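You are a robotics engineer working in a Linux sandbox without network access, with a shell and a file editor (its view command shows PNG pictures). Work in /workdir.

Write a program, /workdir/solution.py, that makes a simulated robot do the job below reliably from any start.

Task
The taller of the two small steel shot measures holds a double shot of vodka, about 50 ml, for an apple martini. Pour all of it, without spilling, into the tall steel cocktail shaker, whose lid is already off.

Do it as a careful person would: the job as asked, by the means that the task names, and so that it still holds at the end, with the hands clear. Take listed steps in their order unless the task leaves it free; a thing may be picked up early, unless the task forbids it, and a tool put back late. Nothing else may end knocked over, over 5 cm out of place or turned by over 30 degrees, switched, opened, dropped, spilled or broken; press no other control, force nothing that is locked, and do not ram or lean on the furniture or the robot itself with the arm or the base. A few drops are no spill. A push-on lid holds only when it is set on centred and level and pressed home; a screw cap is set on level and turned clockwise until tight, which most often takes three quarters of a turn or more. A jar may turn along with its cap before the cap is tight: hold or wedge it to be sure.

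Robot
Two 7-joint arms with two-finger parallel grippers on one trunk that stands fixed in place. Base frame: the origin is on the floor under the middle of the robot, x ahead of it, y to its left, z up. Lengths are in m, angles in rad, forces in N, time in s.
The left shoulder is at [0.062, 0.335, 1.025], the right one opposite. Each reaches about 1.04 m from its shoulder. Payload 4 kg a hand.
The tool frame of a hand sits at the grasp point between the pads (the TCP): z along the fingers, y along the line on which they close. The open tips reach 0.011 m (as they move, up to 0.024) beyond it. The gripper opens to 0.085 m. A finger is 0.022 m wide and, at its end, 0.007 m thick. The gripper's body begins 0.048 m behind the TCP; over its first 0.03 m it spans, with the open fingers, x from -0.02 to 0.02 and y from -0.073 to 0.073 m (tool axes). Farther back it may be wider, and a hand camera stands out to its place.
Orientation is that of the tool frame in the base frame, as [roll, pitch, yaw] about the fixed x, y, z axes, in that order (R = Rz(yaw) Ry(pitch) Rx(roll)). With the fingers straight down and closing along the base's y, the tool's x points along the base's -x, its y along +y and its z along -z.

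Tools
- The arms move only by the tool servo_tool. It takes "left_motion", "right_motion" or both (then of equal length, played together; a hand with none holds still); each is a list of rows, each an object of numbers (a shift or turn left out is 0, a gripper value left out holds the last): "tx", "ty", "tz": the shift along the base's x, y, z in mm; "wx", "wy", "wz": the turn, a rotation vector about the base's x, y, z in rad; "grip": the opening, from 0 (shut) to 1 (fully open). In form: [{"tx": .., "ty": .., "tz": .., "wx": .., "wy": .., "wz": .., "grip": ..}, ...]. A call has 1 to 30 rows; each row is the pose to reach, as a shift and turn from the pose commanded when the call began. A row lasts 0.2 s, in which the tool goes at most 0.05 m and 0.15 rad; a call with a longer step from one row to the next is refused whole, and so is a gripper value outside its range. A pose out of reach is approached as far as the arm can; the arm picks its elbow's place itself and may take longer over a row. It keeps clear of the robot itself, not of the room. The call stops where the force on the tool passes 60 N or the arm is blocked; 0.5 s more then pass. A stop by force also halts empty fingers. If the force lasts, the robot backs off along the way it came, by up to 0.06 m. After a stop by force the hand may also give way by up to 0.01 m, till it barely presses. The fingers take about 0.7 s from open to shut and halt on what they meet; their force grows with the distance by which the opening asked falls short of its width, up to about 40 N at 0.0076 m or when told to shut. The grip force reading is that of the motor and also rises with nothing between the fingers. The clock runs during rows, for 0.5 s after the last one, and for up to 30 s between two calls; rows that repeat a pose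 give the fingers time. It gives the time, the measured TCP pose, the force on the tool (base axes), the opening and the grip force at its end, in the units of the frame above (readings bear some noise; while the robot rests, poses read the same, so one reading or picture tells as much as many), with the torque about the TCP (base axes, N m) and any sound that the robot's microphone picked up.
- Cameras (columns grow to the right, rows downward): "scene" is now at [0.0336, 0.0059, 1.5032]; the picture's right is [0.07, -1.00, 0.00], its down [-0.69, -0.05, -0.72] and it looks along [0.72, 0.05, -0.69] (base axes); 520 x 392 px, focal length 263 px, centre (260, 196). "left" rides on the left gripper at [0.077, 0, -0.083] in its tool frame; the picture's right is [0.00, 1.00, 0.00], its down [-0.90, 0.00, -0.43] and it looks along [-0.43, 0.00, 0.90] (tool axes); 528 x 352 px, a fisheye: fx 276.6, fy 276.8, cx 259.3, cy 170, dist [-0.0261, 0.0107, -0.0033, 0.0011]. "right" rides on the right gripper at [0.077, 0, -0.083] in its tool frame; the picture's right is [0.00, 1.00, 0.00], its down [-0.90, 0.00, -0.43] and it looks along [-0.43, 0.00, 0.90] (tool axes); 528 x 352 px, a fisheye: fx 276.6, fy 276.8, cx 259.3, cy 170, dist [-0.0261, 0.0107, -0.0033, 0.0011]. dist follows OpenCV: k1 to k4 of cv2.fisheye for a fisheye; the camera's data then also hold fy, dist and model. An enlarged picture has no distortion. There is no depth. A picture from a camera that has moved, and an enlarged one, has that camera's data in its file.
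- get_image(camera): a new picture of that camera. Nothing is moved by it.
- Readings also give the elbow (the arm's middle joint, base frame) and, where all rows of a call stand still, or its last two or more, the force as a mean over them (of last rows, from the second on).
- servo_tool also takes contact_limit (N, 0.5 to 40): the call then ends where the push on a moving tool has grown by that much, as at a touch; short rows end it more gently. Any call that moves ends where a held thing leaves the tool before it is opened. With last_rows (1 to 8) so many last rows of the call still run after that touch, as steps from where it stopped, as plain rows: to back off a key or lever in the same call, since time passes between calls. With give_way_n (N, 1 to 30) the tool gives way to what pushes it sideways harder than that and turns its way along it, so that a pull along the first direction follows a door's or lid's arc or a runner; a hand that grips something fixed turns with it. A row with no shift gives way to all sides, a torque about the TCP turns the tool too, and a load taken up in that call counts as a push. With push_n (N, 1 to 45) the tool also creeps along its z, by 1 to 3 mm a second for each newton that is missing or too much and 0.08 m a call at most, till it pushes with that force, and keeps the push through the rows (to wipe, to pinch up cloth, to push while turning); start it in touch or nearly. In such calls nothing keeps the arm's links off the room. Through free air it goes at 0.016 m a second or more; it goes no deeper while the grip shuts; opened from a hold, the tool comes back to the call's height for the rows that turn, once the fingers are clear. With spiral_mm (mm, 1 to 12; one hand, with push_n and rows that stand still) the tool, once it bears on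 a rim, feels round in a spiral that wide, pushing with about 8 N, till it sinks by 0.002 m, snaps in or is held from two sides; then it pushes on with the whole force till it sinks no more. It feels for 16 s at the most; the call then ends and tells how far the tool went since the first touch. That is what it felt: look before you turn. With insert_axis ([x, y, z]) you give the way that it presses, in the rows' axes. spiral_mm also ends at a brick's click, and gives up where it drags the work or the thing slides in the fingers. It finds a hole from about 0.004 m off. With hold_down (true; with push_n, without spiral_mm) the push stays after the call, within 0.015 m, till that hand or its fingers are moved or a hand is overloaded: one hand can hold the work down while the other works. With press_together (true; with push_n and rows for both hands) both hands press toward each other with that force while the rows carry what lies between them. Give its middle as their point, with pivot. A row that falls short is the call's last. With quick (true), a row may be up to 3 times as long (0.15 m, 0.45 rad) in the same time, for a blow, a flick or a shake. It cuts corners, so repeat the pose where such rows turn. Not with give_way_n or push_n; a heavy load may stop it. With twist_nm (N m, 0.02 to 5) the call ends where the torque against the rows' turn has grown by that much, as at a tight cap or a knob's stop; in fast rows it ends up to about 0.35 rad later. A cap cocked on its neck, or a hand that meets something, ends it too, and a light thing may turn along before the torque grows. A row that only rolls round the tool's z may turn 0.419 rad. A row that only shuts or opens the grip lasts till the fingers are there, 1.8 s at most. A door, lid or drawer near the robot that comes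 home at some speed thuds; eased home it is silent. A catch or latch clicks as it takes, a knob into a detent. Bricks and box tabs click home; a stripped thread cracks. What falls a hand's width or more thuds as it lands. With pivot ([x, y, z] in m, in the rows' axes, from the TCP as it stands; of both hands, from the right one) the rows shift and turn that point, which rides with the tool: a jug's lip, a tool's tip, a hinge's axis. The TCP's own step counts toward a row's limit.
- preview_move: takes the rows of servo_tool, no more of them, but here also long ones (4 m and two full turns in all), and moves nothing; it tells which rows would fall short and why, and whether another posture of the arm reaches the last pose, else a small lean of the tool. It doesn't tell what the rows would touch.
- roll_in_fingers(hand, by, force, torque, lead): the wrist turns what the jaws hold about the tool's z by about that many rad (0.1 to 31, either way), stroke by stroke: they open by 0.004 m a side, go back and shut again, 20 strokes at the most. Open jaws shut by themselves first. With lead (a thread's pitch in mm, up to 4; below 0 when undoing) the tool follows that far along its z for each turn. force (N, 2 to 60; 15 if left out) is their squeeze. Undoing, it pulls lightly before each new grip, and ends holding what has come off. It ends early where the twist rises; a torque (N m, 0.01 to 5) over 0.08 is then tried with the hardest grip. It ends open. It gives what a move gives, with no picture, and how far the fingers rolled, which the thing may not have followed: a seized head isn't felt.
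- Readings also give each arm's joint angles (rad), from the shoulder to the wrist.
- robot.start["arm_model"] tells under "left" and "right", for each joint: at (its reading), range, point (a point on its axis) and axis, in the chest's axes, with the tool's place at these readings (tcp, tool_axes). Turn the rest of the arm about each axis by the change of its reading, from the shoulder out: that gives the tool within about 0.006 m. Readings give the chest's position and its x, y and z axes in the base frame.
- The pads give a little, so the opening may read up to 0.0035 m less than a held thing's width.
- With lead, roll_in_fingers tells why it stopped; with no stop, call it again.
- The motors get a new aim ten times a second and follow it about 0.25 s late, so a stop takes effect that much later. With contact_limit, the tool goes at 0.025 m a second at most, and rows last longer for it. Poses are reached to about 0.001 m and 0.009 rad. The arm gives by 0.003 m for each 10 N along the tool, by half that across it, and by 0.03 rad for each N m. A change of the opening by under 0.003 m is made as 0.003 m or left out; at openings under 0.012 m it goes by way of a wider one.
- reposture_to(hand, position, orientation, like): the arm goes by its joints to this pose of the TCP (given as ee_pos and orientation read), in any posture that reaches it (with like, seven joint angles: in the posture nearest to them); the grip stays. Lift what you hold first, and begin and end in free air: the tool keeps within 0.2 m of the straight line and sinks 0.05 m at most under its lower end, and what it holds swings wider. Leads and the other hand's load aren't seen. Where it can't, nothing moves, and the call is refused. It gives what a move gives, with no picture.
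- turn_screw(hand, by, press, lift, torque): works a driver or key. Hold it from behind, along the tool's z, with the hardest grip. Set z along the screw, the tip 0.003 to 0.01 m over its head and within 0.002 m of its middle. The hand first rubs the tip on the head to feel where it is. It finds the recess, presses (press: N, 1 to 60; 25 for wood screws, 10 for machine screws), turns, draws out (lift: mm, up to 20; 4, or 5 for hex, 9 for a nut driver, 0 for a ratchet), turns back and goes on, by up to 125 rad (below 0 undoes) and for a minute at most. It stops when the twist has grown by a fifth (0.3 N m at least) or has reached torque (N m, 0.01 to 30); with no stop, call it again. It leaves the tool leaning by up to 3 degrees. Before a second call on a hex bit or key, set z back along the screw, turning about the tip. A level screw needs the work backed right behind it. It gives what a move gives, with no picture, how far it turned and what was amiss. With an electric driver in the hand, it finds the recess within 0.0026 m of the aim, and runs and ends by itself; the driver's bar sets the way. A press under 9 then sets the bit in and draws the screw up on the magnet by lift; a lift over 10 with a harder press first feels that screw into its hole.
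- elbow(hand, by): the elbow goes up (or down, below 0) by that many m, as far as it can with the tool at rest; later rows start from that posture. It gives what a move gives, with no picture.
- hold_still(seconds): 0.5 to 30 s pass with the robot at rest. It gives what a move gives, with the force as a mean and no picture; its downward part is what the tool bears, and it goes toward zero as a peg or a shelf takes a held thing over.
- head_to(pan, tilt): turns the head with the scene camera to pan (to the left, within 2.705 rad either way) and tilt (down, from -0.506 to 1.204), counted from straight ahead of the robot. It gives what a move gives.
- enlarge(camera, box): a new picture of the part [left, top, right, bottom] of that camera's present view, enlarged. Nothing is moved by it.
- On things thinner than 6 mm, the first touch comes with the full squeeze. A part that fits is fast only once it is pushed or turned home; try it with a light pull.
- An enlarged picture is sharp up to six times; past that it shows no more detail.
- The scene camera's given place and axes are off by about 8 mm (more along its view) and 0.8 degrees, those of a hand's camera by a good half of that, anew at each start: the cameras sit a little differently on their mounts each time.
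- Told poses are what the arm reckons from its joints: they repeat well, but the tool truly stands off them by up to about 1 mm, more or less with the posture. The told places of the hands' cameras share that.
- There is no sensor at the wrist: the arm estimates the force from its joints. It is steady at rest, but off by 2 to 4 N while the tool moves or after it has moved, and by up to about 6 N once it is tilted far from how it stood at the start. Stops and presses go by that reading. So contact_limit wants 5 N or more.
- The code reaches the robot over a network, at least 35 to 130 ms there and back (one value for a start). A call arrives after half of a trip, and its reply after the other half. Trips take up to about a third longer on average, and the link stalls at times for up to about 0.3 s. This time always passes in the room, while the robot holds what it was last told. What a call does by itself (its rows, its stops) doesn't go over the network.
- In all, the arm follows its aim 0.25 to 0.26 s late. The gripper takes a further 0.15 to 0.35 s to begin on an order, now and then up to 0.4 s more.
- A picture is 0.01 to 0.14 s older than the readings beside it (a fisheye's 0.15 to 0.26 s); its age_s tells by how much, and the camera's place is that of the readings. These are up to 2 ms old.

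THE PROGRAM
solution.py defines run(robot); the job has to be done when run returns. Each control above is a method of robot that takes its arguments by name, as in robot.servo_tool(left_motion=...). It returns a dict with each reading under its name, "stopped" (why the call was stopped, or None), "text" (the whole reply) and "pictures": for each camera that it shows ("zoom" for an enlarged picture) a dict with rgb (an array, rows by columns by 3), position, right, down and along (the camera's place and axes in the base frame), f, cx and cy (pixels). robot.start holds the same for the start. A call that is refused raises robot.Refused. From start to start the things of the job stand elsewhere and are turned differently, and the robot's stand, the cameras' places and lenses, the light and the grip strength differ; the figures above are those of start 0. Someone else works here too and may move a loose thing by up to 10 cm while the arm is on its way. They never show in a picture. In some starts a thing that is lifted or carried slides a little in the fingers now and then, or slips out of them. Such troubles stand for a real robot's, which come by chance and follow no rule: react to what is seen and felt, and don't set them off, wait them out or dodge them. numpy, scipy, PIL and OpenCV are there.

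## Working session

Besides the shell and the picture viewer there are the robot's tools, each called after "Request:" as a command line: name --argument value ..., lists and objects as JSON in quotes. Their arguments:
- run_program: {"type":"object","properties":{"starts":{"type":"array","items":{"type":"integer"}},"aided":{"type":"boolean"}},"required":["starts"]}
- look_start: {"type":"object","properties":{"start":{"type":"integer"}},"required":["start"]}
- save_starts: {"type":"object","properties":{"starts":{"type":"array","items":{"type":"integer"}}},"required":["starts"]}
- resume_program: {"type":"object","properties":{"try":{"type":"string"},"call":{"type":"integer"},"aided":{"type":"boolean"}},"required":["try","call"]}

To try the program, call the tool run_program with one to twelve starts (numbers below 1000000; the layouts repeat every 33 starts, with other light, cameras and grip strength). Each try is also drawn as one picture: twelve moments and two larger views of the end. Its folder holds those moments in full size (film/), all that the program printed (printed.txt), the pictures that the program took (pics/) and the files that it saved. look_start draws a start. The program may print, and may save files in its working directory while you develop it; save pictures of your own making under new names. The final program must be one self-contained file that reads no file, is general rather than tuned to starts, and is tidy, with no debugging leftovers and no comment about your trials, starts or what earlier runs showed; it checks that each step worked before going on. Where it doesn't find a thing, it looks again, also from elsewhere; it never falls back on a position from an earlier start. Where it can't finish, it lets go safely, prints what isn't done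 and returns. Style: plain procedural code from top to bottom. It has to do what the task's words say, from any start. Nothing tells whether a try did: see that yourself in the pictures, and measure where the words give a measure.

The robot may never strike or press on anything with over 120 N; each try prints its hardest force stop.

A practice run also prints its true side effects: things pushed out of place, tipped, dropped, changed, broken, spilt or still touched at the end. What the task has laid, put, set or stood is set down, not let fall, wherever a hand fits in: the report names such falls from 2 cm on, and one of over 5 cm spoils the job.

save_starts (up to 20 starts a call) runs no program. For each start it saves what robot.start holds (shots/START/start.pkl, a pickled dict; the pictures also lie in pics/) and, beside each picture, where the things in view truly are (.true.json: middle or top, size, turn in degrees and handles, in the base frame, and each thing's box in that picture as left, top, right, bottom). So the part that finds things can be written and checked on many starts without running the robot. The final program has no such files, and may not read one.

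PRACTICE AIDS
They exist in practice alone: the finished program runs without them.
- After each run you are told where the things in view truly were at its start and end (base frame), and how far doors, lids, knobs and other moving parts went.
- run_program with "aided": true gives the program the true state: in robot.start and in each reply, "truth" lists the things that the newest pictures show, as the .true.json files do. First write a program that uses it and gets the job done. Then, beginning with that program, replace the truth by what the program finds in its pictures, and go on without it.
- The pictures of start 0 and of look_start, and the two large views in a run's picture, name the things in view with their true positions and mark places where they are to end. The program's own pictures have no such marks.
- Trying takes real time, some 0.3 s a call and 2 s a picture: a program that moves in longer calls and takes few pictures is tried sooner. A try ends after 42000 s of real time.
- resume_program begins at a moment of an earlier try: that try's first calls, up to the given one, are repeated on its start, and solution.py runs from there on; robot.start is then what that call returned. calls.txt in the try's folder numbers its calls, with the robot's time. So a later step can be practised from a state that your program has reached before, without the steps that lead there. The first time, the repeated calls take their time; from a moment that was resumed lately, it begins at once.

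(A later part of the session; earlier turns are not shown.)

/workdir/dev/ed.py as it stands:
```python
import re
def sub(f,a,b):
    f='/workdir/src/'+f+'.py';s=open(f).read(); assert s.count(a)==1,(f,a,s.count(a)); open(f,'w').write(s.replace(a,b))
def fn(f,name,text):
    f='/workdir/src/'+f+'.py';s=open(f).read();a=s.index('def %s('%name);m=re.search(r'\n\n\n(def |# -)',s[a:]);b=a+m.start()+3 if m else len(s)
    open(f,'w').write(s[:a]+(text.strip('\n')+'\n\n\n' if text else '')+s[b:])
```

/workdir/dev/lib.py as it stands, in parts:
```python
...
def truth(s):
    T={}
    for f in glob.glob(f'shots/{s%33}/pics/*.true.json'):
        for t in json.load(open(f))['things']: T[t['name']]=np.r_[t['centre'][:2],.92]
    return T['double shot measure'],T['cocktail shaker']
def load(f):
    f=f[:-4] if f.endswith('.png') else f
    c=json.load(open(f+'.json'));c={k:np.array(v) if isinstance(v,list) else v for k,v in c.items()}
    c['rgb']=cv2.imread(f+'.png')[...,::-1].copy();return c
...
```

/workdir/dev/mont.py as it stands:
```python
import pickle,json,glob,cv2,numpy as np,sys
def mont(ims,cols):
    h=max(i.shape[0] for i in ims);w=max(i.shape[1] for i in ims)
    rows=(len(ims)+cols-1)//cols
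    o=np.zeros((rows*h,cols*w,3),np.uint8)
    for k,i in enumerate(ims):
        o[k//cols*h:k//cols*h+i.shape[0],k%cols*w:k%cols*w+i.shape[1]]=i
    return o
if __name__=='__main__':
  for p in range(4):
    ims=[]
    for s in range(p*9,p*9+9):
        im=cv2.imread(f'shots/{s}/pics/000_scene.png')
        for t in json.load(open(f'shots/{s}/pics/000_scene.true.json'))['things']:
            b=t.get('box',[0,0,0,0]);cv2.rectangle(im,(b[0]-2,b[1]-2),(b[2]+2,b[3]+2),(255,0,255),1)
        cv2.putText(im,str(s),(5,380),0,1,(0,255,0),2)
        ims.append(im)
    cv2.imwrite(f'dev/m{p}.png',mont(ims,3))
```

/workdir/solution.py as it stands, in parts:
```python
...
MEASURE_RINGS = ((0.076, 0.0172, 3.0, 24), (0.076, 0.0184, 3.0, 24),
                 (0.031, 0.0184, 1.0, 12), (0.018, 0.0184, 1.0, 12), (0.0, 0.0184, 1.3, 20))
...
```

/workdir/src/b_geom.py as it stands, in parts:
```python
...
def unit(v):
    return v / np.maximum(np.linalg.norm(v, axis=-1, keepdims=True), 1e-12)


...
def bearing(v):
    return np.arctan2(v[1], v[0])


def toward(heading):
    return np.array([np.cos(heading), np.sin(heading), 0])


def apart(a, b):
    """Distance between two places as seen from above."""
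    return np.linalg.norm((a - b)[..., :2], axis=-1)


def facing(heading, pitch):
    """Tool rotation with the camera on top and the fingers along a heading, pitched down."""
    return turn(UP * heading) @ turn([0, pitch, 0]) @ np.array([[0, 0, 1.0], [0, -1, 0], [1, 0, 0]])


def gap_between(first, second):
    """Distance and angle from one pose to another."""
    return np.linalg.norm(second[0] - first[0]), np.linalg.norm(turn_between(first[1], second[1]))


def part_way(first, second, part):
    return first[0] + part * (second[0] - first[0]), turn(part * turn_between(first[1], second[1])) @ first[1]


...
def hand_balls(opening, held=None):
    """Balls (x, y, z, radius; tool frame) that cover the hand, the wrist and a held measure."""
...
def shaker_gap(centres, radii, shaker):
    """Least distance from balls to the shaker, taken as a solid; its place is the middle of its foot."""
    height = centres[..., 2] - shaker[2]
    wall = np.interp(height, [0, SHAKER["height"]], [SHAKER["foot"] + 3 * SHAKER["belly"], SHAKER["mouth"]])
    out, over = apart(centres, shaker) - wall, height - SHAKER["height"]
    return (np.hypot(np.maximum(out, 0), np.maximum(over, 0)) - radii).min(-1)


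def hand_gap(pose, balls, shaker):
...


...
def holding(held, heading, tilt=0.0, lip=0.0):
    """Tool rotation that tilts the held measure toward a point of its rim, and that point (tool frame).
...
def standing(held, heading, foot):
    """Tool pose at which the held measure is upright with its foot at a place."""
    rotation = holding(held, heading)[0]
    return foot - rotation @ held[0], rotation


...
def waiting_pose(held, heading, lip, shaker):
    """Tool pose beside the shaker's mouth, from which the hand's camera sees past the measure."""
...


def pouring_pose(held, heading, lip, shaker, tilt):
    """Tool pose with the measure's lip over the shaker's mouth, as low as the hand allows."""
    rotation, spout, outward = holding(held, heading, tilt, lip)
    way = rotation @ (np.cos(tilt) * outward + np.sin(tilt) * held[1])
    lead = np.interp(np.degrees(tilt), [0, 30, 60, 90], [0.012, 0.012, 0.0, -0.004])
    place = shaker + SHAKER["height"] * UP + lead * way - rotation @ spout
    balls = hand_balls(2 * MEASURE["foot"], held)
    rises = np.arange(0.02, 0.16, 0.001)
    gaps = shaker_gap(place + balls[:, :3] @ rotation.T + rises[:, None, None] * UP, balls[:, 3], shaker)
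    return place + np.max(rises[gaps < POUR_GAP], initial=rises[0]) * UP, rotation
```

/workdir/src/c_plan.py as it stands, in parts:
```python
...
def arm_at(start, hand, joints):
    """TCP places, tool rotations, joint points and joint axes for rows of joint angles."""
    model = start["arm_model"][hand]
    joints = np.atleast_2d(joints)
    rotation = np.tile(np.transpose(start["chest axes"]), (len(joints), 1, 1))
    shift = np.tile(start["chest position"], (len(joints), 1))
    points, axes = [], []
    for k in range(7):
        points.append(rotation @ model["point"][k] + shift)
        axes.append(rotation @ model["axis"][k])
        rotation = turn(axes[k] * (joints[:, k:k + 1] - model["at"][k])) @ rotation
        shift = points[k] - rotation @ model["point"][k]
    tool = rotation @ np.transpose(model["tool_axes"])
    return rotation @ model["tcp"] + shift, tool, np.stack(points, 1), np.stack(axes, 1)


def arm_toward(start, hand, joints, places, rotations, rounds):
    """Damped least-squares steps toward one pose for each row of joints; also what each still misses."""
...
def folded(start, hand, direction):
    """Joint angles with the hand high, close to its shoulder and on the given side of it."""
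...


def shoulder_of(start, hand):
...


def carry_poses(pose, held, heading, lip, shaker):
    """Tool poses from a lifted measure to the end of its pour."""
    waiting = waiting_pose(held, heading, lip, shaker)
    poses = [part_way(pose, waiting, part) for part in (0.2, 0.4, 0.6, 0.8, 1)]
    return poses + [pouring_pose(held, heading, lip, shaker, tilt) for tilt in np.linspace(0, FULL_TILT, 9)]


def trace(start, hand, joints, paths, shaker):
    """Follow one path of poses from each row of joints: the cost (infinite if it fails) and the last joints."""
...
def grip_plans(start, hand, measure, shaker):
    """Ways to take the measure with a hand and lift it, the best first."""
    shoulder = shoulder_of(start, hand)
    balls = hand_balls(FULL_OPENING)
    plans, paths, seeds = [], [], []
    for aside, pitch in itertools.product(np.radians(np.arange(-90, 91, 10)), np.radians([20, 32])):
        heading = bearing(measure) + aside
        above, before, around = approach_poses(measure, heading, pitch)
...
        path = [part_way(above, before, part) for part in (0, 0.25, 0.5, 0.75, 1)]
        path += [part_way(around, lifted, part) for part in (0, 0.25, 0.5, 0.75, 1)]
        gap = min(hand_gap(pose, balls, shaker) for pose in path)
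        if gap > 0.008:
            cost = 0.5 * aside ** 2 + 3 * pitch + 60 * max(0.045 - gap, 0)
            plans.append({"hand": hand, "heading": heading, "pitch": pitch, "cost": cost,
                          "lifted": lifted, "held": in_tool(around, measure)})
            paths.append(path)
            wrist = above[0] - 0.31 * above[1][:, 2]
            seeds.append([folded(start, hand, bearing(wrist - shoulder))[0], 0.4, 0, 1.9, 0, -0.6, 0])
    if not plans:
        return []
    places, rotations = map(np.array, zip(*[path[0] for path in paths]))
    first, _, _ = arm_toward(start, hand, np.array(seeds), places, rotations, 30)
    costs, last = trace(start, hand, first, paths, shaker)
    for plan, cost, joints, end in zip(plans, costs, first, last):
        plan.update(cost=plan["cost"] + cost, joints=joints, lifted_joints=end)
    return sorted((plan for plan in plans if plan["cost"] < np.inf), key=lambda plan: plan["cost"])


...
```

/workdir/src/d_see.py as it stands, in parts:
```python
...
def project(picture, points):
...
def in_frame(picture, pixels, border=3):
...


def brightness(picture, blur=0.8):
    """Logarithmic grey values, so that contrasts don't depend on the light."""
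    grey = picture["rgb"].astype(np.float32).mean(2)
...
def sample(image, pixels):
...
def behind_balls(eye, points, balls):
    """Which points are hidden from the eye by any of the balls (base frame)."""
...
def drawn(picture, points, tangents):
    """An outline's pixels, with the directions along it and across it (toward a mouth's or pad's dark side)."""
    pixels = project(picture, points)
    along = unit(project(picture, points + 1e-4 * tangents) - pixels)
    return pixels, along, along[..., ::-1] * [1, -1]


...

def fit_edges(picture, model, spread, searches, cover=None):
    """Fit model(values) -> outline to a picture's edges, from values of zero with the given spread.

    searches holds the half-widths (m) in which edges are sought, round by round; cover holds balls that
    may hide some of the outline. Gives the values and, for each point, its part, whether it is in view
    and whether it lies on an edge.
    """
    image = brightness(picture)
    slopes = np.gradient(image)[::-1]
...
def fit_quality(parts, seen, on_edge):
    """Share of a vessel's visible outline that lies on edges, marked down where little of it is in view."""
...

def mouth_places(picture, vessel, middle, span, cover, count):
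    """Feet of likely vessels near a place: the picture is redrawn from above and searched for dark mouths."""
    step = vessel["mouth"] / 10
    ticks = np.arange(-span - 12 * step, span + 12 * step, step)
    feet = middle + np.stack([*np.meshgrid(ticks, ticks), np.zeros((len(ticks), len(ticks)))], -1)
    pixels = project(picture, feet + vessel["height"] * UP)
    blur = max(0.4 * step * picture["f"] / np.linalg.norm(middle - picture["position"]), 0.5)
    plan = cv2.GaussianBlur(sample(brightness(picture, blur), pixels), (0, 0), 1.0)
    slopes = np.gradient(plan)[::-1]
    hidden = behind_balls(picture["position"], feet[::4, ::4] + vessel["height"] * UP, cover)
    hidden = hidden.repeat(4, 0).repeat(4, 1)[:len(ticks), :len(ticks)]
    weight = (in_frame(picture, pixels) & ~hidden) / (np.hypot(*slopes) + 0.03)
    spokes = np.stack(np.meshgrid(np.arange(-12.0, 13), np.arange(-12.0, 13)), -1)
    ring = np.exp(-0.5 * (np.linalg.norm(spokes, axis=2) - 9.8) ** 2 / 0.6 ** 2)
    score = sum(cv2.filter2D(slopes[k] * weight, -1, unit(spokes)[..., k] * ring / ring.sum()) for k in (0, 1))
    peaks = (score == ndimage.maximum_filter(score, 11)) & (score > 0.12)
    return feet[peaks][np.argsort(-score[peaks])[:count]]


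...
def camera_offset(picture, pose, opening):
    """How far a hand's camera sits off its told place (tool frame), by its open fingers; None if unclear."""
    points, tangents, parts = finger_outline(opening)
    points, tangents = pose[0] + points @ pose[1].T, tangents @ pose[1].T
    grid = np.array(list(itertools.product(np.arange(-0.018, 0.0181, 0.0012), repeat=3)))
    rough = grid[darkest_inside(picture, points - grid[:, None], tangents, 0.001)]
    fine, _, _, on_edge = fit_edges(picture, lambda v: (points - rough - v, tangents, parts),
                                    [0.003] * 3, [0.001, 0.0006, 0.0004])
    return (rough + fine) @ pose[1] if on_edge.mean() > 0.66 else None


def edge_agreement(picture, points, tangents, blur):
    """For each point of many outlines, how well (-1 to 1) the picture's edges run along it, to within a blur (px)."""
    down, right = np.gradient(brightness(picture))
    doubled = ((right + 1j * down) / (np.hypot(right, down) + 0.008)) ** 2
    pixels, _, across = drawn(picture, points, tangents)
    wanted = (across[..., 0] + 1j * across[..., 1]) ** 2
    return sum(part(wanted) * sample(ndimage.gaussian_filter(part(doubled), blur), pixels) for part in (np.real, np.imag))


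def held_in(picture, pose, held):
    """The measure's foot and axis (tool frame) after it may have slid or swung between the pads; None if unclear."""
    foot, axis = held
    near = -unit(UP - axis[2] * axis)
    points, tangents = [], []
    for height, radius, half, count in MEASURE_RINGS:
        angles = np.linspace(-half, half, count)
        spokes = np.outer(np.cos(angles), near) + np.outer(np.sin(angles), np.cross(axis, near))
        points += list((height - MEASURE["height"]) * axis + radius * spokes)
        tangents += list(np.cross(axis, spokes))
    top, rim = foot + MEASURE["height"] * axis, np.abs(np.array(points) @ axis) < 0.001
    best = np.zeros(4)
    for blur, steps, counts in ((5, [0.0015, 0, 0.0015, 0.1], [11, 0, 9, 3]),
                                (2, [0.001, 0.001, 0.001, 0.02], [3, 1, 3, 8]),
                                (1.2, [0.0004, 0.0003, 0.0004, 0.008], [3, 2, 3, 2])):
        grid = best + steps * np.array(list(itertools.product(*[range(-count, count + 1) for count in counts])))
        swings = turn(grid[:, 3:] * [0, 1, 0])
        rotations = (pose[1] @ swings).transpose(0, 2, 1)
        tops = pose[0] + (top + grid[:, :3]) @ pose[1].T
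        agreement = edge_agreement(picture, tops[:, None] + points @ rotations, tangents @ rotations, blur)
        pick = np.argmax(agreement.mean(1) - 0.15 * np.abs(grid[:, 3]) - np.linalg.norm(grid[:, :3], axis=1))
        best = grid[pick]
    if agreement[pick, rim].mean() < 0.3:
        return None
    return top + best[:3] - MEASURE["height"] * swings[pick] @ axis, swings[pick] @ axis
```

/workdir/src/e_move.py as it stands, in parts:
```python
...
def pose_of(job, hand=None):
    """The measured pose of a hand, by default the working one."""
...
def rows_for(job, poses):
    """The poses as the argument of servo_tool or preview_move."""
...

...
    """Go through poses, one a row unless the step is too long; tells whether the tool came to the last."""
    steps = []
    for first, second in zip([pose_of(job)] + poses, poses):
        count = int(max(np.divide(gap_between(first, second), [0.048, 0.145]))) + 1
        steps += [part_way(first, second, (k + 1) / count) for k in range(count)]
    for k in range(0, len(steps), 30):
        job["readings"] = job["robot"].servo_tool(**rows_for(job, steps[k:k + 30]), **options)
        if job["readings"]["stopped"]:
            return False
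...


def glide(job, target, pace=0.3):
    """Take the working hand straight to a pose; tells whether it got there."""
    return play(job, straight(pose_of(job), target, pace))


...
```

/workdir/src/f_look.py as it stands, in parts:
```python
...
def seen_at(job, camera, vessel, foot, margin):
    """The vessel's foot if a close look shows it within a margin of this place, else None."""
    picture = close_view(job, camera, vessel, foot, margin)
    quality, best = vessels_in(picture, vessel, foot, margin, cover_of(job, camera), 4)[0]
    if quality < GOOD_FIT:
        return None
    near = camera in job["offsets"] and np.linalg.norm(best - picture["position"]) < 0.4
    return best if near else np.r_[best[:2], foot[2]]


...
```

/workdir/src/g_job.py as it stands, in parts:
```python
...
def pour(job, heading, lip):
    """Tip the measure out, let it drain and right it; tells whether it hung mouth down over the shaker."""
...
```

View /workdir/dev/v.png

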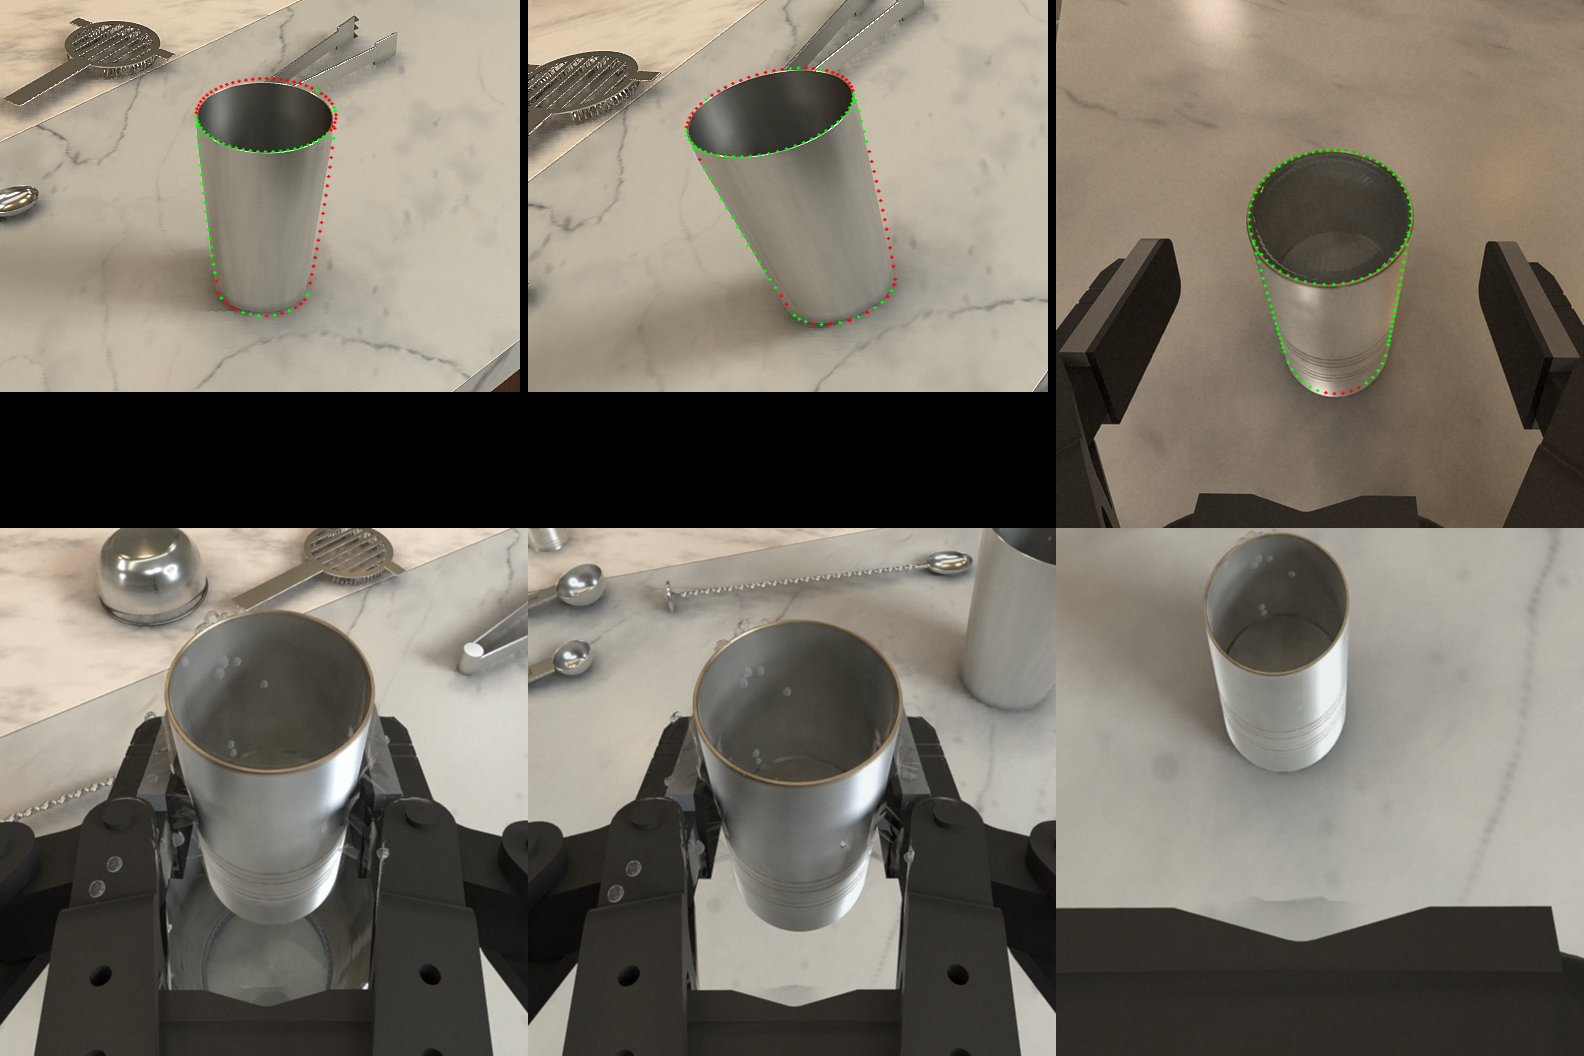

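```bash
cd /workdir && cp -r src dev/src_v1 && cat > src/a_head.py <<'E'
"""Pour the double shot measure into the open cocktail shaker, then stand the measure back.

Both vessels are found by fitting their outlines to the pictures. One hand takes the measure
from the side, tips it over the shaker in a direction that keeps the stream off the fingers,
and sets it down where it stood. If it slips out, it is found again and stood in its place.

Lengths are in m and angles in rad. A tool's pose is (position, rotation). A vessel's place
is (foot, axis): the middle of its foot and the direction from there to its mouth.
"""
import itertools

import cv2
import numpy as np
from scipy import ndimage
from scipy.spatial.transform import Rotation

UP = np.array([0.0, 0.0, 1.0])
HANDS = ("left", "right")
WORKTOP = 0.92

# Heights, radii at the mouth and the foot, and how far the wall bulges.
MEASURE = {"name": "double measure", "height": 0.076, "mouth": 0.0181, "foot": 0.0184, "belly": 0.0002}
SHAKER = {"name": "shaker", "height": 0.135, "mouth": 0.0427, "foot": 0.0303, "belly": 0.0015}
SLIPPED_MEASURE = dict(MEASURE, may_lie=True)
# Rings on the measure: height, radius, half of the arc that shows, and number of samples.
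RIM_RINGS = ((0.076, 0.0172, 3.0, 24), (0.076, 0.0184, 3.0, 24))
GROOVE_RINGS = ((0.031, 0.0184, 1.0, 12), (0.018, 0.0184, 1.0, 12))
FOOT_RINGS = ((0.0, 0.0184, 1.3, 20),)

FULL_OPENING = 0.085
LOOSE_OPENING = 0.06
FINGER_TIP = 0.011      # of the open fingers beyond the TCP
GRIP_HEIGHT = 0.041     # of the pads' middle over the measure's foot
GRIP_AHEAD = 0.008      # of the measure's axis beyond the TCP
CARRY_HEIGHT = 0.157    # of the full measure's foot over the worktop, which clears the shaker
RETURN_GAP = 0.03       # to the worktop and the shaker on the way back
POUR_GAP = 0.010        # between the shaker and anything that moves during the pour
FULL_TILT = np.radians(116)
EMPTY_TILT = np.radians(105)
GOOD_FIT = 0.55         # share of an outline that has to lie on edges


E
python3 - <<'E'
exec(open('/workdir/dev/ed.py').read())
fn('b_geom','straight','''
def paced(poses, speed=0.23, pace=0.3):
    """One pose a row along a path, from rest to rest, within a speed (m/s) and an acceleration (m/s^2)."""
    marks = np.cumsum([0] + [max(*np.multiply(gap_between(*pair), [1, 0.33]), 1e-6) for pair in zip(poses, poses[1:])])
    for count in itertools.count(1):
        from_rest = np.minimum(np.arange(count), np.arange(count)[::-1]) + 0.6
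        steps = 0.2 * np.minimum(0.2 * pace * from_rest, speed)
        if steps.sum() >= marks[-1]:
            break
    stations = np.interp(steps.cumsum() / steps.sum() * marks[-1], marks, np.arange(len(poses))) - 1e-9
    return [part_way(poses[int(station)], poses[int(station) + 1], station % 1) for station in stations]
''')
sub('b_geom','''def gap_between(''','''def upright(place):
    return place[1][2] > 0.5


def square_round(middle, span, step):
    """A level grid of points."""
    ticks = np.arange(-span, span, step)
    return middle + np.stack([*np.meshgrid(ticks, ticks), np.zeros((len(ticks), len(ticks)))], -1)


def gap_between(''')
sub('b_geom','between two places as','between two points as')
sub('b_geom','taken as a solid; its place is the middle of its foot.','taken as a solid and given by its foot.')
fn('b_geom','in_tool','''
def just_above(pose, balls, shaker, gap):
    """The pose raised until, from there up, the balls keep a gap to the shaker."""
    rises = np.arange(0, 0.25, 0.001)
    gaps = shaker_gap(pose[0] + balls[:, :3] @ pose[1].T + rises[:, None, None] * UP, balls[:, 3], shaker)
    return pose[0] + np.max(rises[gaps < gap], initial=0) * UP, pose[1]


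def in_tool(pose, place):
    """A vessel's place in the tool frame; that of the held measure is called held."""
    return (place[0] - pose[0]) @ pose[1], place[1] @ pose[1]
''')
sub('b_geom','with its foot at a place.','with its foot at a point.')
fn('b_geom','approach_poses','''
def approach_poses(place, heading, pitch):
    """Tool poses on the way to the measure: above it, just before it and around it."""
    foot, axis = place
    if not upright(place):
        heading = bearing(axis * (axis @ toward(heading)))
    rotation = facing(heading, pitch)
    around = foot + GRIP_HEIGHT * axis - GRIP_AHEAD * rotation[:, 2]
    before = around - 0.053 * rotation[:, 2] + 0.012 * UP
    return [(np.r_[before[:2], WORKTOP + 0.235], rotation), (before, rotation), (around, rotation)]
''')
fn('b_geom','pouring_pose','''
def pouring_pose(held, heading, lip, shaker, tilt):
    """Tool pose with the measure's lip over the shaker's mouth, as low as the hand allows."""
    rotation, spout, outward = holding(held, heading, tilt, lip)
    way = rotation @ (np.cos(tilt) * outward + np.sin(tilt) * held[1])
    lead = np.interp(np.degrees(tilt), [0, 30, 60, 90], [0.012, 0.012, 0.0, -0.004])
    position = shaker + (SHAKER["height"] + 0.02) * UP + lead * way - rotation @ spout
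    return just_above((position, rotation), hand_balls(2 * MEASURE["foot"], held), shaker, POUR_GAP)


def pour_path(pose, held, heading, lip, shaker):
    """Tool poses from a lifted measure to the end of its pour."""
    waiting = waiting_pose(held, heading, lip, shaker)
    poses = [part_way(pose, waiting, part) for part in (0.2, 0.4, 0.6, 0.8, 1)]
    return poses + [pouring_pose(held, heading, lip, shaker, tilt) for tilt in np.linspace(0, FULL_TILT, 9)]


def return_path(pose, held, heading, home, shaker):
    """Tool poses that bring the measure upright over its home, no higher than needed, and then stand it there."""
    end, balls = standing(held, heading, home), hand_balls(2 * MEASURE["foot"], held)
    poses = [part_way(pose, end, part) for part in np.linspace(0, 1, 16)]
    heights = []
    for position, rotation in poses:
        low = WORKTOP + RETURN_GAP - (balls[:, :3] @ rotation[2] - balls[:, 3]).min()
        heights.append(just_above((np.r_[position[:2], low], rotation), balls, shaker, RETURN_GAP)[0][2])
    heights = np.maximum.accumulate(heights[::-1])[::-1]
    return [(np.r_[position[:2], z], rotation) for (position, rotation), z in zip(poses, [heights[0], *heights])] + [end]
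''')

s=open('/workdir/src/c_plan.py').read()
s=s[:s.index('def carry_poses')].replace('TCP places','TCP positions').replace('places','positions').replace('place,','position,').replace('- place','- position').replace('place[','position[')
s+='''def trace(job, hand, joints, paths):
    """Follow one path of poses from each row of joints: the cost (infinite if it fails) and the last joints."""
    low, high = np.transpose(job["start"]["arm_model"][hand]["range"])
    worst, travel = np.zeros(len(paths)), np.zeros(len(paths))
    for poses in zip(*paths):
        after, miss, points = arm_toward(job["start"], hand, joints, *map(np.array, zip(*poses)), 5)
        step = np.abs(after - joints).max(1)
        room = np.minimum(after - low, high - after).min(1)
        forearm = np.linspace(points[:, 3], points[:, 5], 6, axis=1)
        fails = ((miss > 0.002) | (room < 0.03) | (step > 0.9) | (shaker_gap(forearm, 0.055, job["shaker"]) < 0.03)
                 | (forearm[..., 2].min(1) < WORKTOP + 0.1) | (apart(forearm, np.zeros(3)).min(1) < 0.2))
        strain = (4 * np.maximum(0.35 - room, 0) + 3 * np.maximum(0.75 - after[:, 3], 0)
                  + 3 * np.maximum(0.35 - np.abs(after[:, 5]), 0)
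                  + 10 * np.maximum(WORKTOP + 0.28 - points[:, 3, 2], 0))
        worst = np.maximum(worst, np.where(fails, np.inf, strain))
        travel += step ** 2
        joints = after
    return worst + 0.5 * travel, joints


def ranked(job, hand, plans):
    """Those plans whose path the arm can follow from their joints, the cheapest first."""
    if not plans:
        return []
    costs, ends = trace(job, hand, np.array([plan["joints"] for plan in plans]), [plan["path"] for plan in plans])
    plans = [dict(plan, cost=plan["cost"] + cost, last_joints=end) for plan, cost, end in zip(plans, costs, ends)]
    return sorted((plan for plan in plans if plan["cost"] < np.inf), key=lambda plan: plan["cost"])


def pour_plans(job, hand, joints, pose, held):
    """Ways to pour from a pose with the measure in the hand."""
    straight = bearing(job["shaker"] - shoulder_of(job["start"], hand))
    ways = itertools.product(straight + np.radians(np.arange(-72, 73, 12)), np.radians([40, -40, 55, -55, 70, -70]))
    return ranked(job, hand, [{"heading": heading, "lip": lip, "cost": 3 * abs(lip), "joints": joints,
                               "path": pour_path(pose, held, heading, lip, job["shaker"])} for heading, lip in ways])


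def return_plans(job, hand, joints, pose, held):
    """Ways to stand the measure in its place from a pose with it in the hand."""
    plans = []
    for heading in bearing(job["home"]) + np.radians(np.arange(-120, 121, 10)):
        path = return_path(pose, held, heading, job["home"], job["shaker"])
        gap = min(hand_gap((path[-1][0] + rise * UP, path[-1][1]), hand_balls(LOOSE_OPENING, held), job["shaker"])
                  for rise in (0, 0.04, 0.08, 0.12))
        if gap > 0.006:
            plans.append({"heading": heading, "cost": 60 * max(0.04 - gap, 0), "joints": joints, "path": path})
    return ranked(job, hand, plans)


def grip_choices(place):
    """Heading, pitch, cost and a first guess at the wrist's joints for each way to grip the measure."""
    if upright(place):
        return [(bearing(place[0]) + aside, pitch, 0.5 * aside ** 2 + 3 * pitch, (0, -0.6, 0))
                for aside in np.radians(np.arange(-90, 91, 10)) for pitch in np.radians([20, 32])]
    # The wrist has to lean toward a lying measure's mouth, to be above it once it stands.
    return [(bearing(place[1] * (pitch - np.pi / 2)), pitch, 0, (0, 0.9, roll))
            for pitch in np.radians([32, 45, 110, 120, 130]) for roll in (-2.2, 0, 2.2)]


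def grip_plans(job, hand):
    """Ways to take the measure with a hand and lift it."""
    start, balls, plans = job["start"], hand_balls(FULL_OPENING), []
    for heading, pitch, cost, wrist in grip_choices(job["measure"]):
        above, before, around = approach_poses(job["measure"], heading, pitch)
        lifted = (around[0] + CARRY_HEIGHT * UP, around[1])
        path = [part_way(*pair, part) for pair in ((above, before), (around, lifted)) for part in np.linspace(0, 1, 5)]
        gap = min(hand_gap(pose, balls, job["shaker"]) for pose in path)
        if gap > 0.008:
            swing = folded(start, hand, bearing(above[0] - 0.31 * above[1][:, 2] - shoulder_of(start, hand)))[0]
            plans.append({"hand": hand, "heading": heading, "pitch": pitch, "cost": cost + 60 * max(0.045 - gap, 0),
                          "path": path, "held": in_tool(around, job["measure"]), "joints": [swing, 0.4, 0, 1.9, *wrist]})
    if not plans:
        return []
    firsts = map(np.array, zip(*[plan["path"][0] for plan in plans]))
    postures, _, _ = arm_toward(start, hand, np.array([plan["joints"] for plan in plans]), *firsts, 30)
    return ranked(job, hand, [dict(plan, joints=joints) for plan, joints in zip(plans, postures)])


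def whole_plans(job):
    """Grips of either hand, each with the ways to go on from it, the cheapest first."""
    onward_plans = pour_plans if job["vodka"] == "in the measure" else return_plans
    plans = []
    for hand in HANDS:
        for plan in grip_plans(job, hand)[:6]:
            onward = onward_plans(job, hand, plan["last_joints"], plan["path"][-1], plan["held"])
            if onward:
                plans.append(dict(plan, cost=plan["cost"] + onward[0]["cost"], onward=onward))
    return sorted(plans, key=lambda plan: plan["cost"])


'''
open('/workdir/src/c_plan.py','w').write(s)

fn('d_see','outline','''
def spokes(axis, offset, angles):
    """Unit vectors square to an axis, at angles round it from the side on which an offset lies."""
    aside = unit(np.cross(axis, offset))[..., None, :]
    return np.cos(angles)[..., None] * np.cross(aside, axis) + np.sin(angles)[..., None] * aside


def outline(vessel, foot, axis, eye, every=1):
    """Points, tangents and part names of a vessel's outline as an eye sees it; foot may hold many feet."""
    parts = np.repeat(["mouth", "foot", "wall"], [60, 16, 36])[::every]
    rise = np.r_[np.ones(60), np.zeros(16), np.tile(np.linspace(0.05, 0.95, 18), 2)][::every, None]
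    sweep = np.r_[np.linspace(-0.98, 0.98, 60), np.linspace(-0.9, 0.9, 16), np.repeat([1, -1], 18)][::every]
    taper = (vessel["mouth"] - vessel["foot"]) / vessel["height"]
    over, out = ((eye - foot) @ axis)[..., None], np.linalg.norm(np.cross(axis, eye - foot), axis=-1, keepdims=True)
    graze = np.arccos(np.clip((vessel["foot"] + taper * over) / out, -1, 1))
    outward = spokes(axis, eye - foot, sweep * np.where((parts == "mouth") & (over > vessel["height"]), np.pi, graze))
    radius = vessel["foot"] + rise * vessel["height"] * taper + 4 * rise * (1 - rise) * vessel["belly"]
    tangents = np.where(parts[:, None] == "wall", axis + taper * outward, np.cross(axis, outward))
    return foot[..., None, :] + rise * vessel["height"] * axis + radius * outward, tangents, parts


def ring_outline(rings, axis, offset):
    """Points (from the foot) and tangents of rings on the measure, as seen from an offset."""
    outward = [spokes(axis, offset, np.linspace(-half, half, count)) for _, _, half, count in rings]
    points = [ring[0] * axis + ring[1] * out for ring, out in zip(rings, outward)]
    return np.vstack(points), np.cross(axis, np.vstack(outward))
''')
fn('d_see','edge_agreement','')
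sub('d_see','def fit_edges(','''def edge_agreement(picture, points, tangents, blur):
    """For each point of many outlines, how well (-1 to 1) the picture's edges run along it, to within a blur (px)."""
    down, right = np.gradient(brightness(picture))
    doubled = ndimage.gaussian_filter(((right + 1j * down) / (np.hypot(right, down) + 0.008)) ** 2, blur)
    pixels, _, across = drawn(picture, points, tangents)
    return in_frame(picture, pixels) * np.real(sample(doubled, pixels) * (across[..., 0] - 1j * across[..., 1]) ** 2)


def fit_edges(''')
sub('d_see',"(toward a mouth's or pad's dark side)","(toward a pad's dark side)")
fn('d_see','mouth_places','''
def best_peaks(score, size, least, count):
    """Rows and columns of the highest local maxima of a map."""
    peaks = (score == ndimage.maximum_filter(score, size)) & (score > least)
    return [tuple(peak) for peak in np.argwhere(peaks)[np.argsort(-score[peaks])[:count]]]


def standing_places(picture, vessel, middle, span, cover, count):
    """Places of likely upright vessels near a point: the picture is redrawn from above and searched for dark mouths."""
    step = vessel["mouth"] / 10
    feet = square_round(np.r_[middle[:2], WORKTOP], span + 12 * step, step)
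    pixels = project(picture, feet + vessel["height"] * UP)
    blur = max(0.4 * step * picture["f"] / np.linalg.norm(middle - picture["position"]), 0.5)
    slopes = np.gradient(cv2.GaussianBlur(sample(brightness(picture, blur), pixels), (0, 0), 1.0))[::-1]
    hidden = behind_balls(picture["position"], feet[::4, ::4] + vessel["height"] * UP, cover)
    hidden = hidden.repeat(4, 0).repeat(4, 1)[:len(feet), :len(feet)]
    weight = (in_frame(picture, pixels) & ~hidden) / (np.hypot(*slopes) + 0.03)
    offsets = square_round(np.zeros(3), 12.5, 1)[..., :2] + 0.5
    ring = np.exp(-0.5 * (np.linalg.norm(offsets, axis=2) - 9.8) ** 2 / 0.6 ** 2)
    score = sum(cv2.filter2D(slopes[k] * weight, -1, unit(offsets)[..., k] * ring / ring.sum()) for k in (0, 1))
    return [(feet[peak], UP) for peak in best_peaks(score, 11, 0.12, count)]


def lying_places(picture, middle, span, count):
    """Places near a point where the measure is likely to lie on its side."""
    eye, step = picture["position"], 0.002 + span / 120
    middles = square_round(np.r_[middle[:2], WORKTOP + MEASURE["foot"]], span, step)
    blur = 0.5 * step * picture["f"] / np.linalg.norm(middle - eye)
    axes = [toward(bearing(eye - middle) + aside) for aside in np.radians(np.arange(-90, 91, 10))]
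    scores = np.array([edge_agreement(picture, *outline(MEASURE, middles - MEASURE["height"] / 2 * axis, axis, eye, 4)[:2],
                                      blur).mean(-1) for axis in axes])
    places = [(middles[peak], axes[scores.argmax(0)[peak]]) for peak in best_peaks(scores.max(0), 7, 0.1, count)]
    return [(middle - MEASURE["height"] / 2 * axis, axis) for middle, axis in places]


def mouth_ahead(picture, place):
    """A lying measure's place the right way round: both ends are hollow, but the grooves are nearer the foot."""
    places, scores = [place, (place[0] + MEASURE["height"] * place[1], -place[1])], []
    for foot, axis in places:
        points, tangents = ring_outline(GROOVE_RINGS, axis, picture["position"] - foot)
        blur = 0.0015 * picture["f"] / np.linalg.norm(foot - picture["position"])
        scores.append(edge_agreement(picture, foot + points, tangents, blur).mean())
    return places[np.argmax(scores)]
''')
fn('d_see','vessels_in','''
def fit_vessel(picture, vessel, place, cover):
    """The quality (0 to 1) and the place of a vessel's outline when fitted to the picture from a rough place."""
    def model(values):
        axis = unit(place[1] + np.r_[values[3:5], 0])
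        shape = dict(vessel, foot=vessel["foot"] * (1 + values[5]))
        return outline(shape, middle + values[:3] - half * axis, axis, picture["position"])

    half = vessel["height"] / 2
    middle = place[0] + half * place[1]
    lean = 0.006 if upright(place) else 0.2
    spread = [0.04, 0.04, 0.004 + 0.02 * np.linalg.norm(middle - picture["position"]), lean, lean, 0.025]
    values, *fit = fit_edges(picture, model, spread, vessel["mouth"] * np.array([0.2, 0.15, 0.1, 0.06, 0.04]), cover)
    axis = UP if upright(place) else unit(place[1] + np.r_[values[3:5], 0])
    fitted = middle + np.r_[values[:2], 0] - half * axis, axis
    return fit_quality(*fit), fitted if upright(place) else mouth_ahead(picture, fitted)


def vessels_in(picture, vessel, guess, span, cover, count):
    """Vessels of this kind within a span of a guessed place, as (quality, place), the best first."""
    middle = guess[0] + vessel["height"] / 2 * guess[1]
    places = [guess] + standing_places(picture, vessel, middle, span, cover, count)
    if vessel.get("may_lie"):
        places += lying_places(picture, middle, span, count)
    return sorted((fit_vessel(picture, vessel, place, cover) for place in places), key=lambda item: -item[0])
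''')
sub('d_see','''    near = -unit(UP - axis[2] * axis)
    points, tangents = [], []
    for height, radius, half, count in MEASURE_RINGS:
        angles = np.linspace(-half, half, count)
        spokes = np.outer(np.cos(angles), near) + np.outer(np.sin(angles), np.cross(axis, near))
        points += list((height - MEASURE["height"]) * axis + radius * spokes)
        tangents += list(np.cross(axis, spokes))
    top, rim = foot + MEASURE["height"] * axis, np.abs(np.array(points) @ axis) < 0.001
''','''    points, tangents = ring_outline(RIM_RINGS + GROOVE_RINGS + FOOT_RINGS, axis, -UP)
    top, points = foot + MEASURE["height"] * axis, points - MEASURE["height"] * axis
    rim = np.abs(points @ axis) < 0.001
''')
sub('d_see',"The measure's foot and axis (tool frame) after","The measure's place in the tool frame after")
sub('d_see',"off its told place","off its told position")

fn('e_move','play','''
def play(job, poses, **options):
    """Go through poses, one a row; tells whether the tool came to the last."""
    for first in range(0, len(poses), 30):
        job["readings"] = job["robot"].servo_tool(**rows_for(job, poses[first:first + 30]), **options)
        if job["readings"]["stopped"]:
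            return False
    return np.all(np.less(gap_between(pose_of(job), poses[-1]), [0.005, 0.04]))
''')
fn('e_move','glide','''
def glide(job, *poses, **limits):
    """Take the working hand smoothly through poses; tells whether it came to the last."""
    return play(job, paced([pose_of(job), *poses], **limits))
''')
s=open('/workdir/src/e_move.py').read().replace('place','position');open('/workdir/src/e_move.py','w').write(s)
E
cat > dev/tplan.py <<'E'
exec(open('/workdir/dev/lib.py').read())
from multiprocessing import Pool
st=pickle.load(open('shots/0/start.pkl','rb'))
def one(k):
    s=k%33;m,sh=truth(s);rng=np.random.default_rng(k)
    job={'start':st,'shaker':sh,'home':m,'measure':(m,UP),'vodka':'in the measure'}
    if sys.argv[1]=='pour':
        P=whole_plans(job)
        if not P: return s,'NONE'
        p=P[0];o=p['onward'][0];pose=o['path'][5]
        _,q=trace(job,p['hand'],p['last_joints'][None],[o['path'][:6]])
        R=return_plans(job,p['hand'],q[0],pose,p['held'])
        return s,p['hand'][0],round(p['cost'],1),int(np.degrees(p['pitch'])),round(np.degrees(o['lip'])),len(R)
    while 1:
        c=m+rng.uniform(0,.8)*(sh-m)+np.r_[rng.normal(0,.04,2),.0184]
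        if apart(c,sh)>.075: break
    a=rng.uniform(-np.pi,np.pi);ax=toward(bearing(c)+a);job.update(measure=(c-.038*ax,ax),vodka='in the shaker')
    P=whole_plans(job)
    return s,round(np.hypot(*c[:2]),2),round(np.degrees(a)),round(apart(c,sh),2),(P[0]['hand'][0],round(np.degrees(P[0]['pitch'])),round(P[0]['cost'],1)) if P else 'NONE g%d'%sum(len(grip_plans(job,h)) for h in HANDS)
t=time.time()
with Pool(os.cpu_count()) as p: R=p.map(one,range(int(sys.argv[2])))
if sys.argv[1]=='pour': print('; '.join(' '.join(map(str,r)) for r in R))
else:
    print('; '.join(' '.join(map(str,r)) for r in R if 'NONE' in r[-1]));print(sum('NONE' in r[-1] for r in R),len(R))
    import collections;print(collections.Counter(r[-1][:2] for r in R))
print(time.time()-t,os.cpu_count())
E
export OMP_NUM_THREADS=1 OPENBLAS_NUM_THREADS=1; python3 dev/tplan.py pour 33; python3 dev/tplan.py lie 132
```

```text
0 r 4.9 20 40 5; 1 r 4.2 20 -40 9; 2 r 5.3 20 -55 9; 3 r 5.3 20 40 11; 4 r 5.5 20 55 7; 5 r 5.0 20 40 4; 6 r 4.5 20 -40 8; 7 r 6.0 20 40 4; 8 r 6.9 20 -70 8; 9 r 5.0 20 40 7; 10 l 4.7 32 40 6; 11 r 6.5 20 40 4; 12 r 6.5 20 70 12; 13 r 4.8 20 40 7; 14 r 4.9 20 40 5; 15 r 5.9 20 -55 8; 16 r 4.9 20 40 7; 17 r 4.5 20 -40 9; 18 r 4.9 20 40 5; 19 l 4.8 20 -40 9; 20 r 5.4 20 55 10; 21 r 4.6 20 40 7; 22 r 5.4 20 40 0; 23 r 5.5 20 55 10; 24 r 5.8 20 55 9; 25 l 4.7 20 40 10; 26 r 5.1 20 40 11; 27 r 5.8 32 -40 0; 28 r 4.8 20 -40 11; 29 r 5.4 20 -40 11; 30 l 5.2 20 40 7; 31 r 4.0 20 -40 11; 32 r 5.0 20 40 8
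97.41915440559387 2
6 0.78 -45 0.23 NONE g0; 8 0.83 104 0.11 NONE g0; 10 0.86 68 0.19 NONE g0; 15 0.82 -164 0.08 NONE g0; 16 0.7 -55 0.25 NONE g0; 17 0.62 40 0.18 NONE g0; 19 0.74 -158 0.12 NONE g0; 20 0.72 8 0.26 NONE g0; 21 0.72 -28 0.1 NONE g0; 24 0.78 2 0.18 NONE g0; 25 0.74 -48 0.13 NONE g0; 30 0.81 -62 0.16 NONE g0; 31 0.79 -162 0.12 NONE g0; 32 0.6 -64 0.32 NONE g0; 0 0.66 -88 0.26 NONE g0; 1 0.56 54 0.29 NONE g0; 3 0.6 -35 0.22 NONE g0; 4 0.75 73 0.15 NONE g0; 6 0.71 -70 0.12 NONE g0; 7 0.73 -159 0.21 NONE g4; 8 0.87 4 0.1 NONE g0; 10 0.81 122 0.13 NONE g0; 13 0.83 44 0.16 NONE g0; 14 0.66 -143 0.09 NONE g0; 15 0.79 70 0.19 NONE g0; 16 0.71 45 0.27 NONE g0; 18 0.67 -100 0.1 NONE g0; 19 0.71 -178 0.08 NONE g0; 21 0.72 28 0.14 NONE g0; 23 0.79 81 0.21 NONE g0; 24 0.84 -57 0.17 NONE g0; 25 0.71 -70 0.14 NONE g0; 26 0.79 -44 0.25 NONE g0; 28 0.76 75 0.29 NONE g0; 30 0.9 2 0.1 NONE g0; 32 0.6 34 0.41 NONE g0; 0 0.72 45 0.09 NONE g0; 1 0.68 -73 0.12 NONE g0; 2 0.89 45 0.17 NONE g0; 5 0.6 49 0.34 NONE g0; 6 0.65 26 0.24 NONE g0; 9 0.69 66 0.19 NONE g0; 10 0.83 80 0.16 NONE g0; 14 0.65 34 0.14 NONE g0; 15 0.77 40 0.16 NONE g0; 17 0.67 -69 0.13 NONE g0; 18 0.66 -98 0.09 NONE g0; 19 0.64 -8 0.17 NONE g0; 20 0.74 -46 0.2 NONE g0; 21 0.75 -7 0.08 NONE g0; 24 0.75 -29 0.22 NONE g0; 25 0.77 -75 0.09 NONE g0; 26 0.67 -60 0.17 NONE g0; 27 0.78 -23 0.14 NONE g0; 30 0.8 -147 0.14 NONE g0; 31 0.82 172 0.11 NONE g0; 32 0.59 -75 0.14 NONE g0; 1 0.7 -165 0.1 NONE g0; 2 0.8 33 0.13 NONE g0; 3 0.7 -73 0.15 NONE g0; 6 0.69 138 0.09 NONE g0; 8 0.83 85 0.12 NONE g0; 9 0.72 -54 0.14 NONE g0; 10 0.85 -61 0.17 NONE g0; 11 0.65 1 0.11 NONE g0; 12 0.71 57 0.22 NONE g0; 14 0.65 40 0.33 NONE g0; 15 0.8 73 0.1 NONE g0; 19 0.71 62 0.13 NONE g0; 20 0.64 23 0.3 NONE g0; 21 0.74 -56 0.11 NONE g0; 22 0.72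 29 0.25 NONE g0; 25 0.77 -116 0.1 NONE g0; 27 0.46 -136 0.49 NONE g1; 29 0.78 -35 0.25 NONE g0; 31 0.83 -33 0.12 NONE g0; 32 0.66 -126 0.15 NONE g0
77 132
Counter({'NO': 77, ('r', 110): 10, ('r', 130): 8, ('r', 45): 8, ('l', 32): 6, ('l', 45): 6, ('r', 32): 5, ('l', 130): 4, ('l', 120): 4, ('r', 120): 3, ('l', 110): 1})
53.8003625869751 2
```

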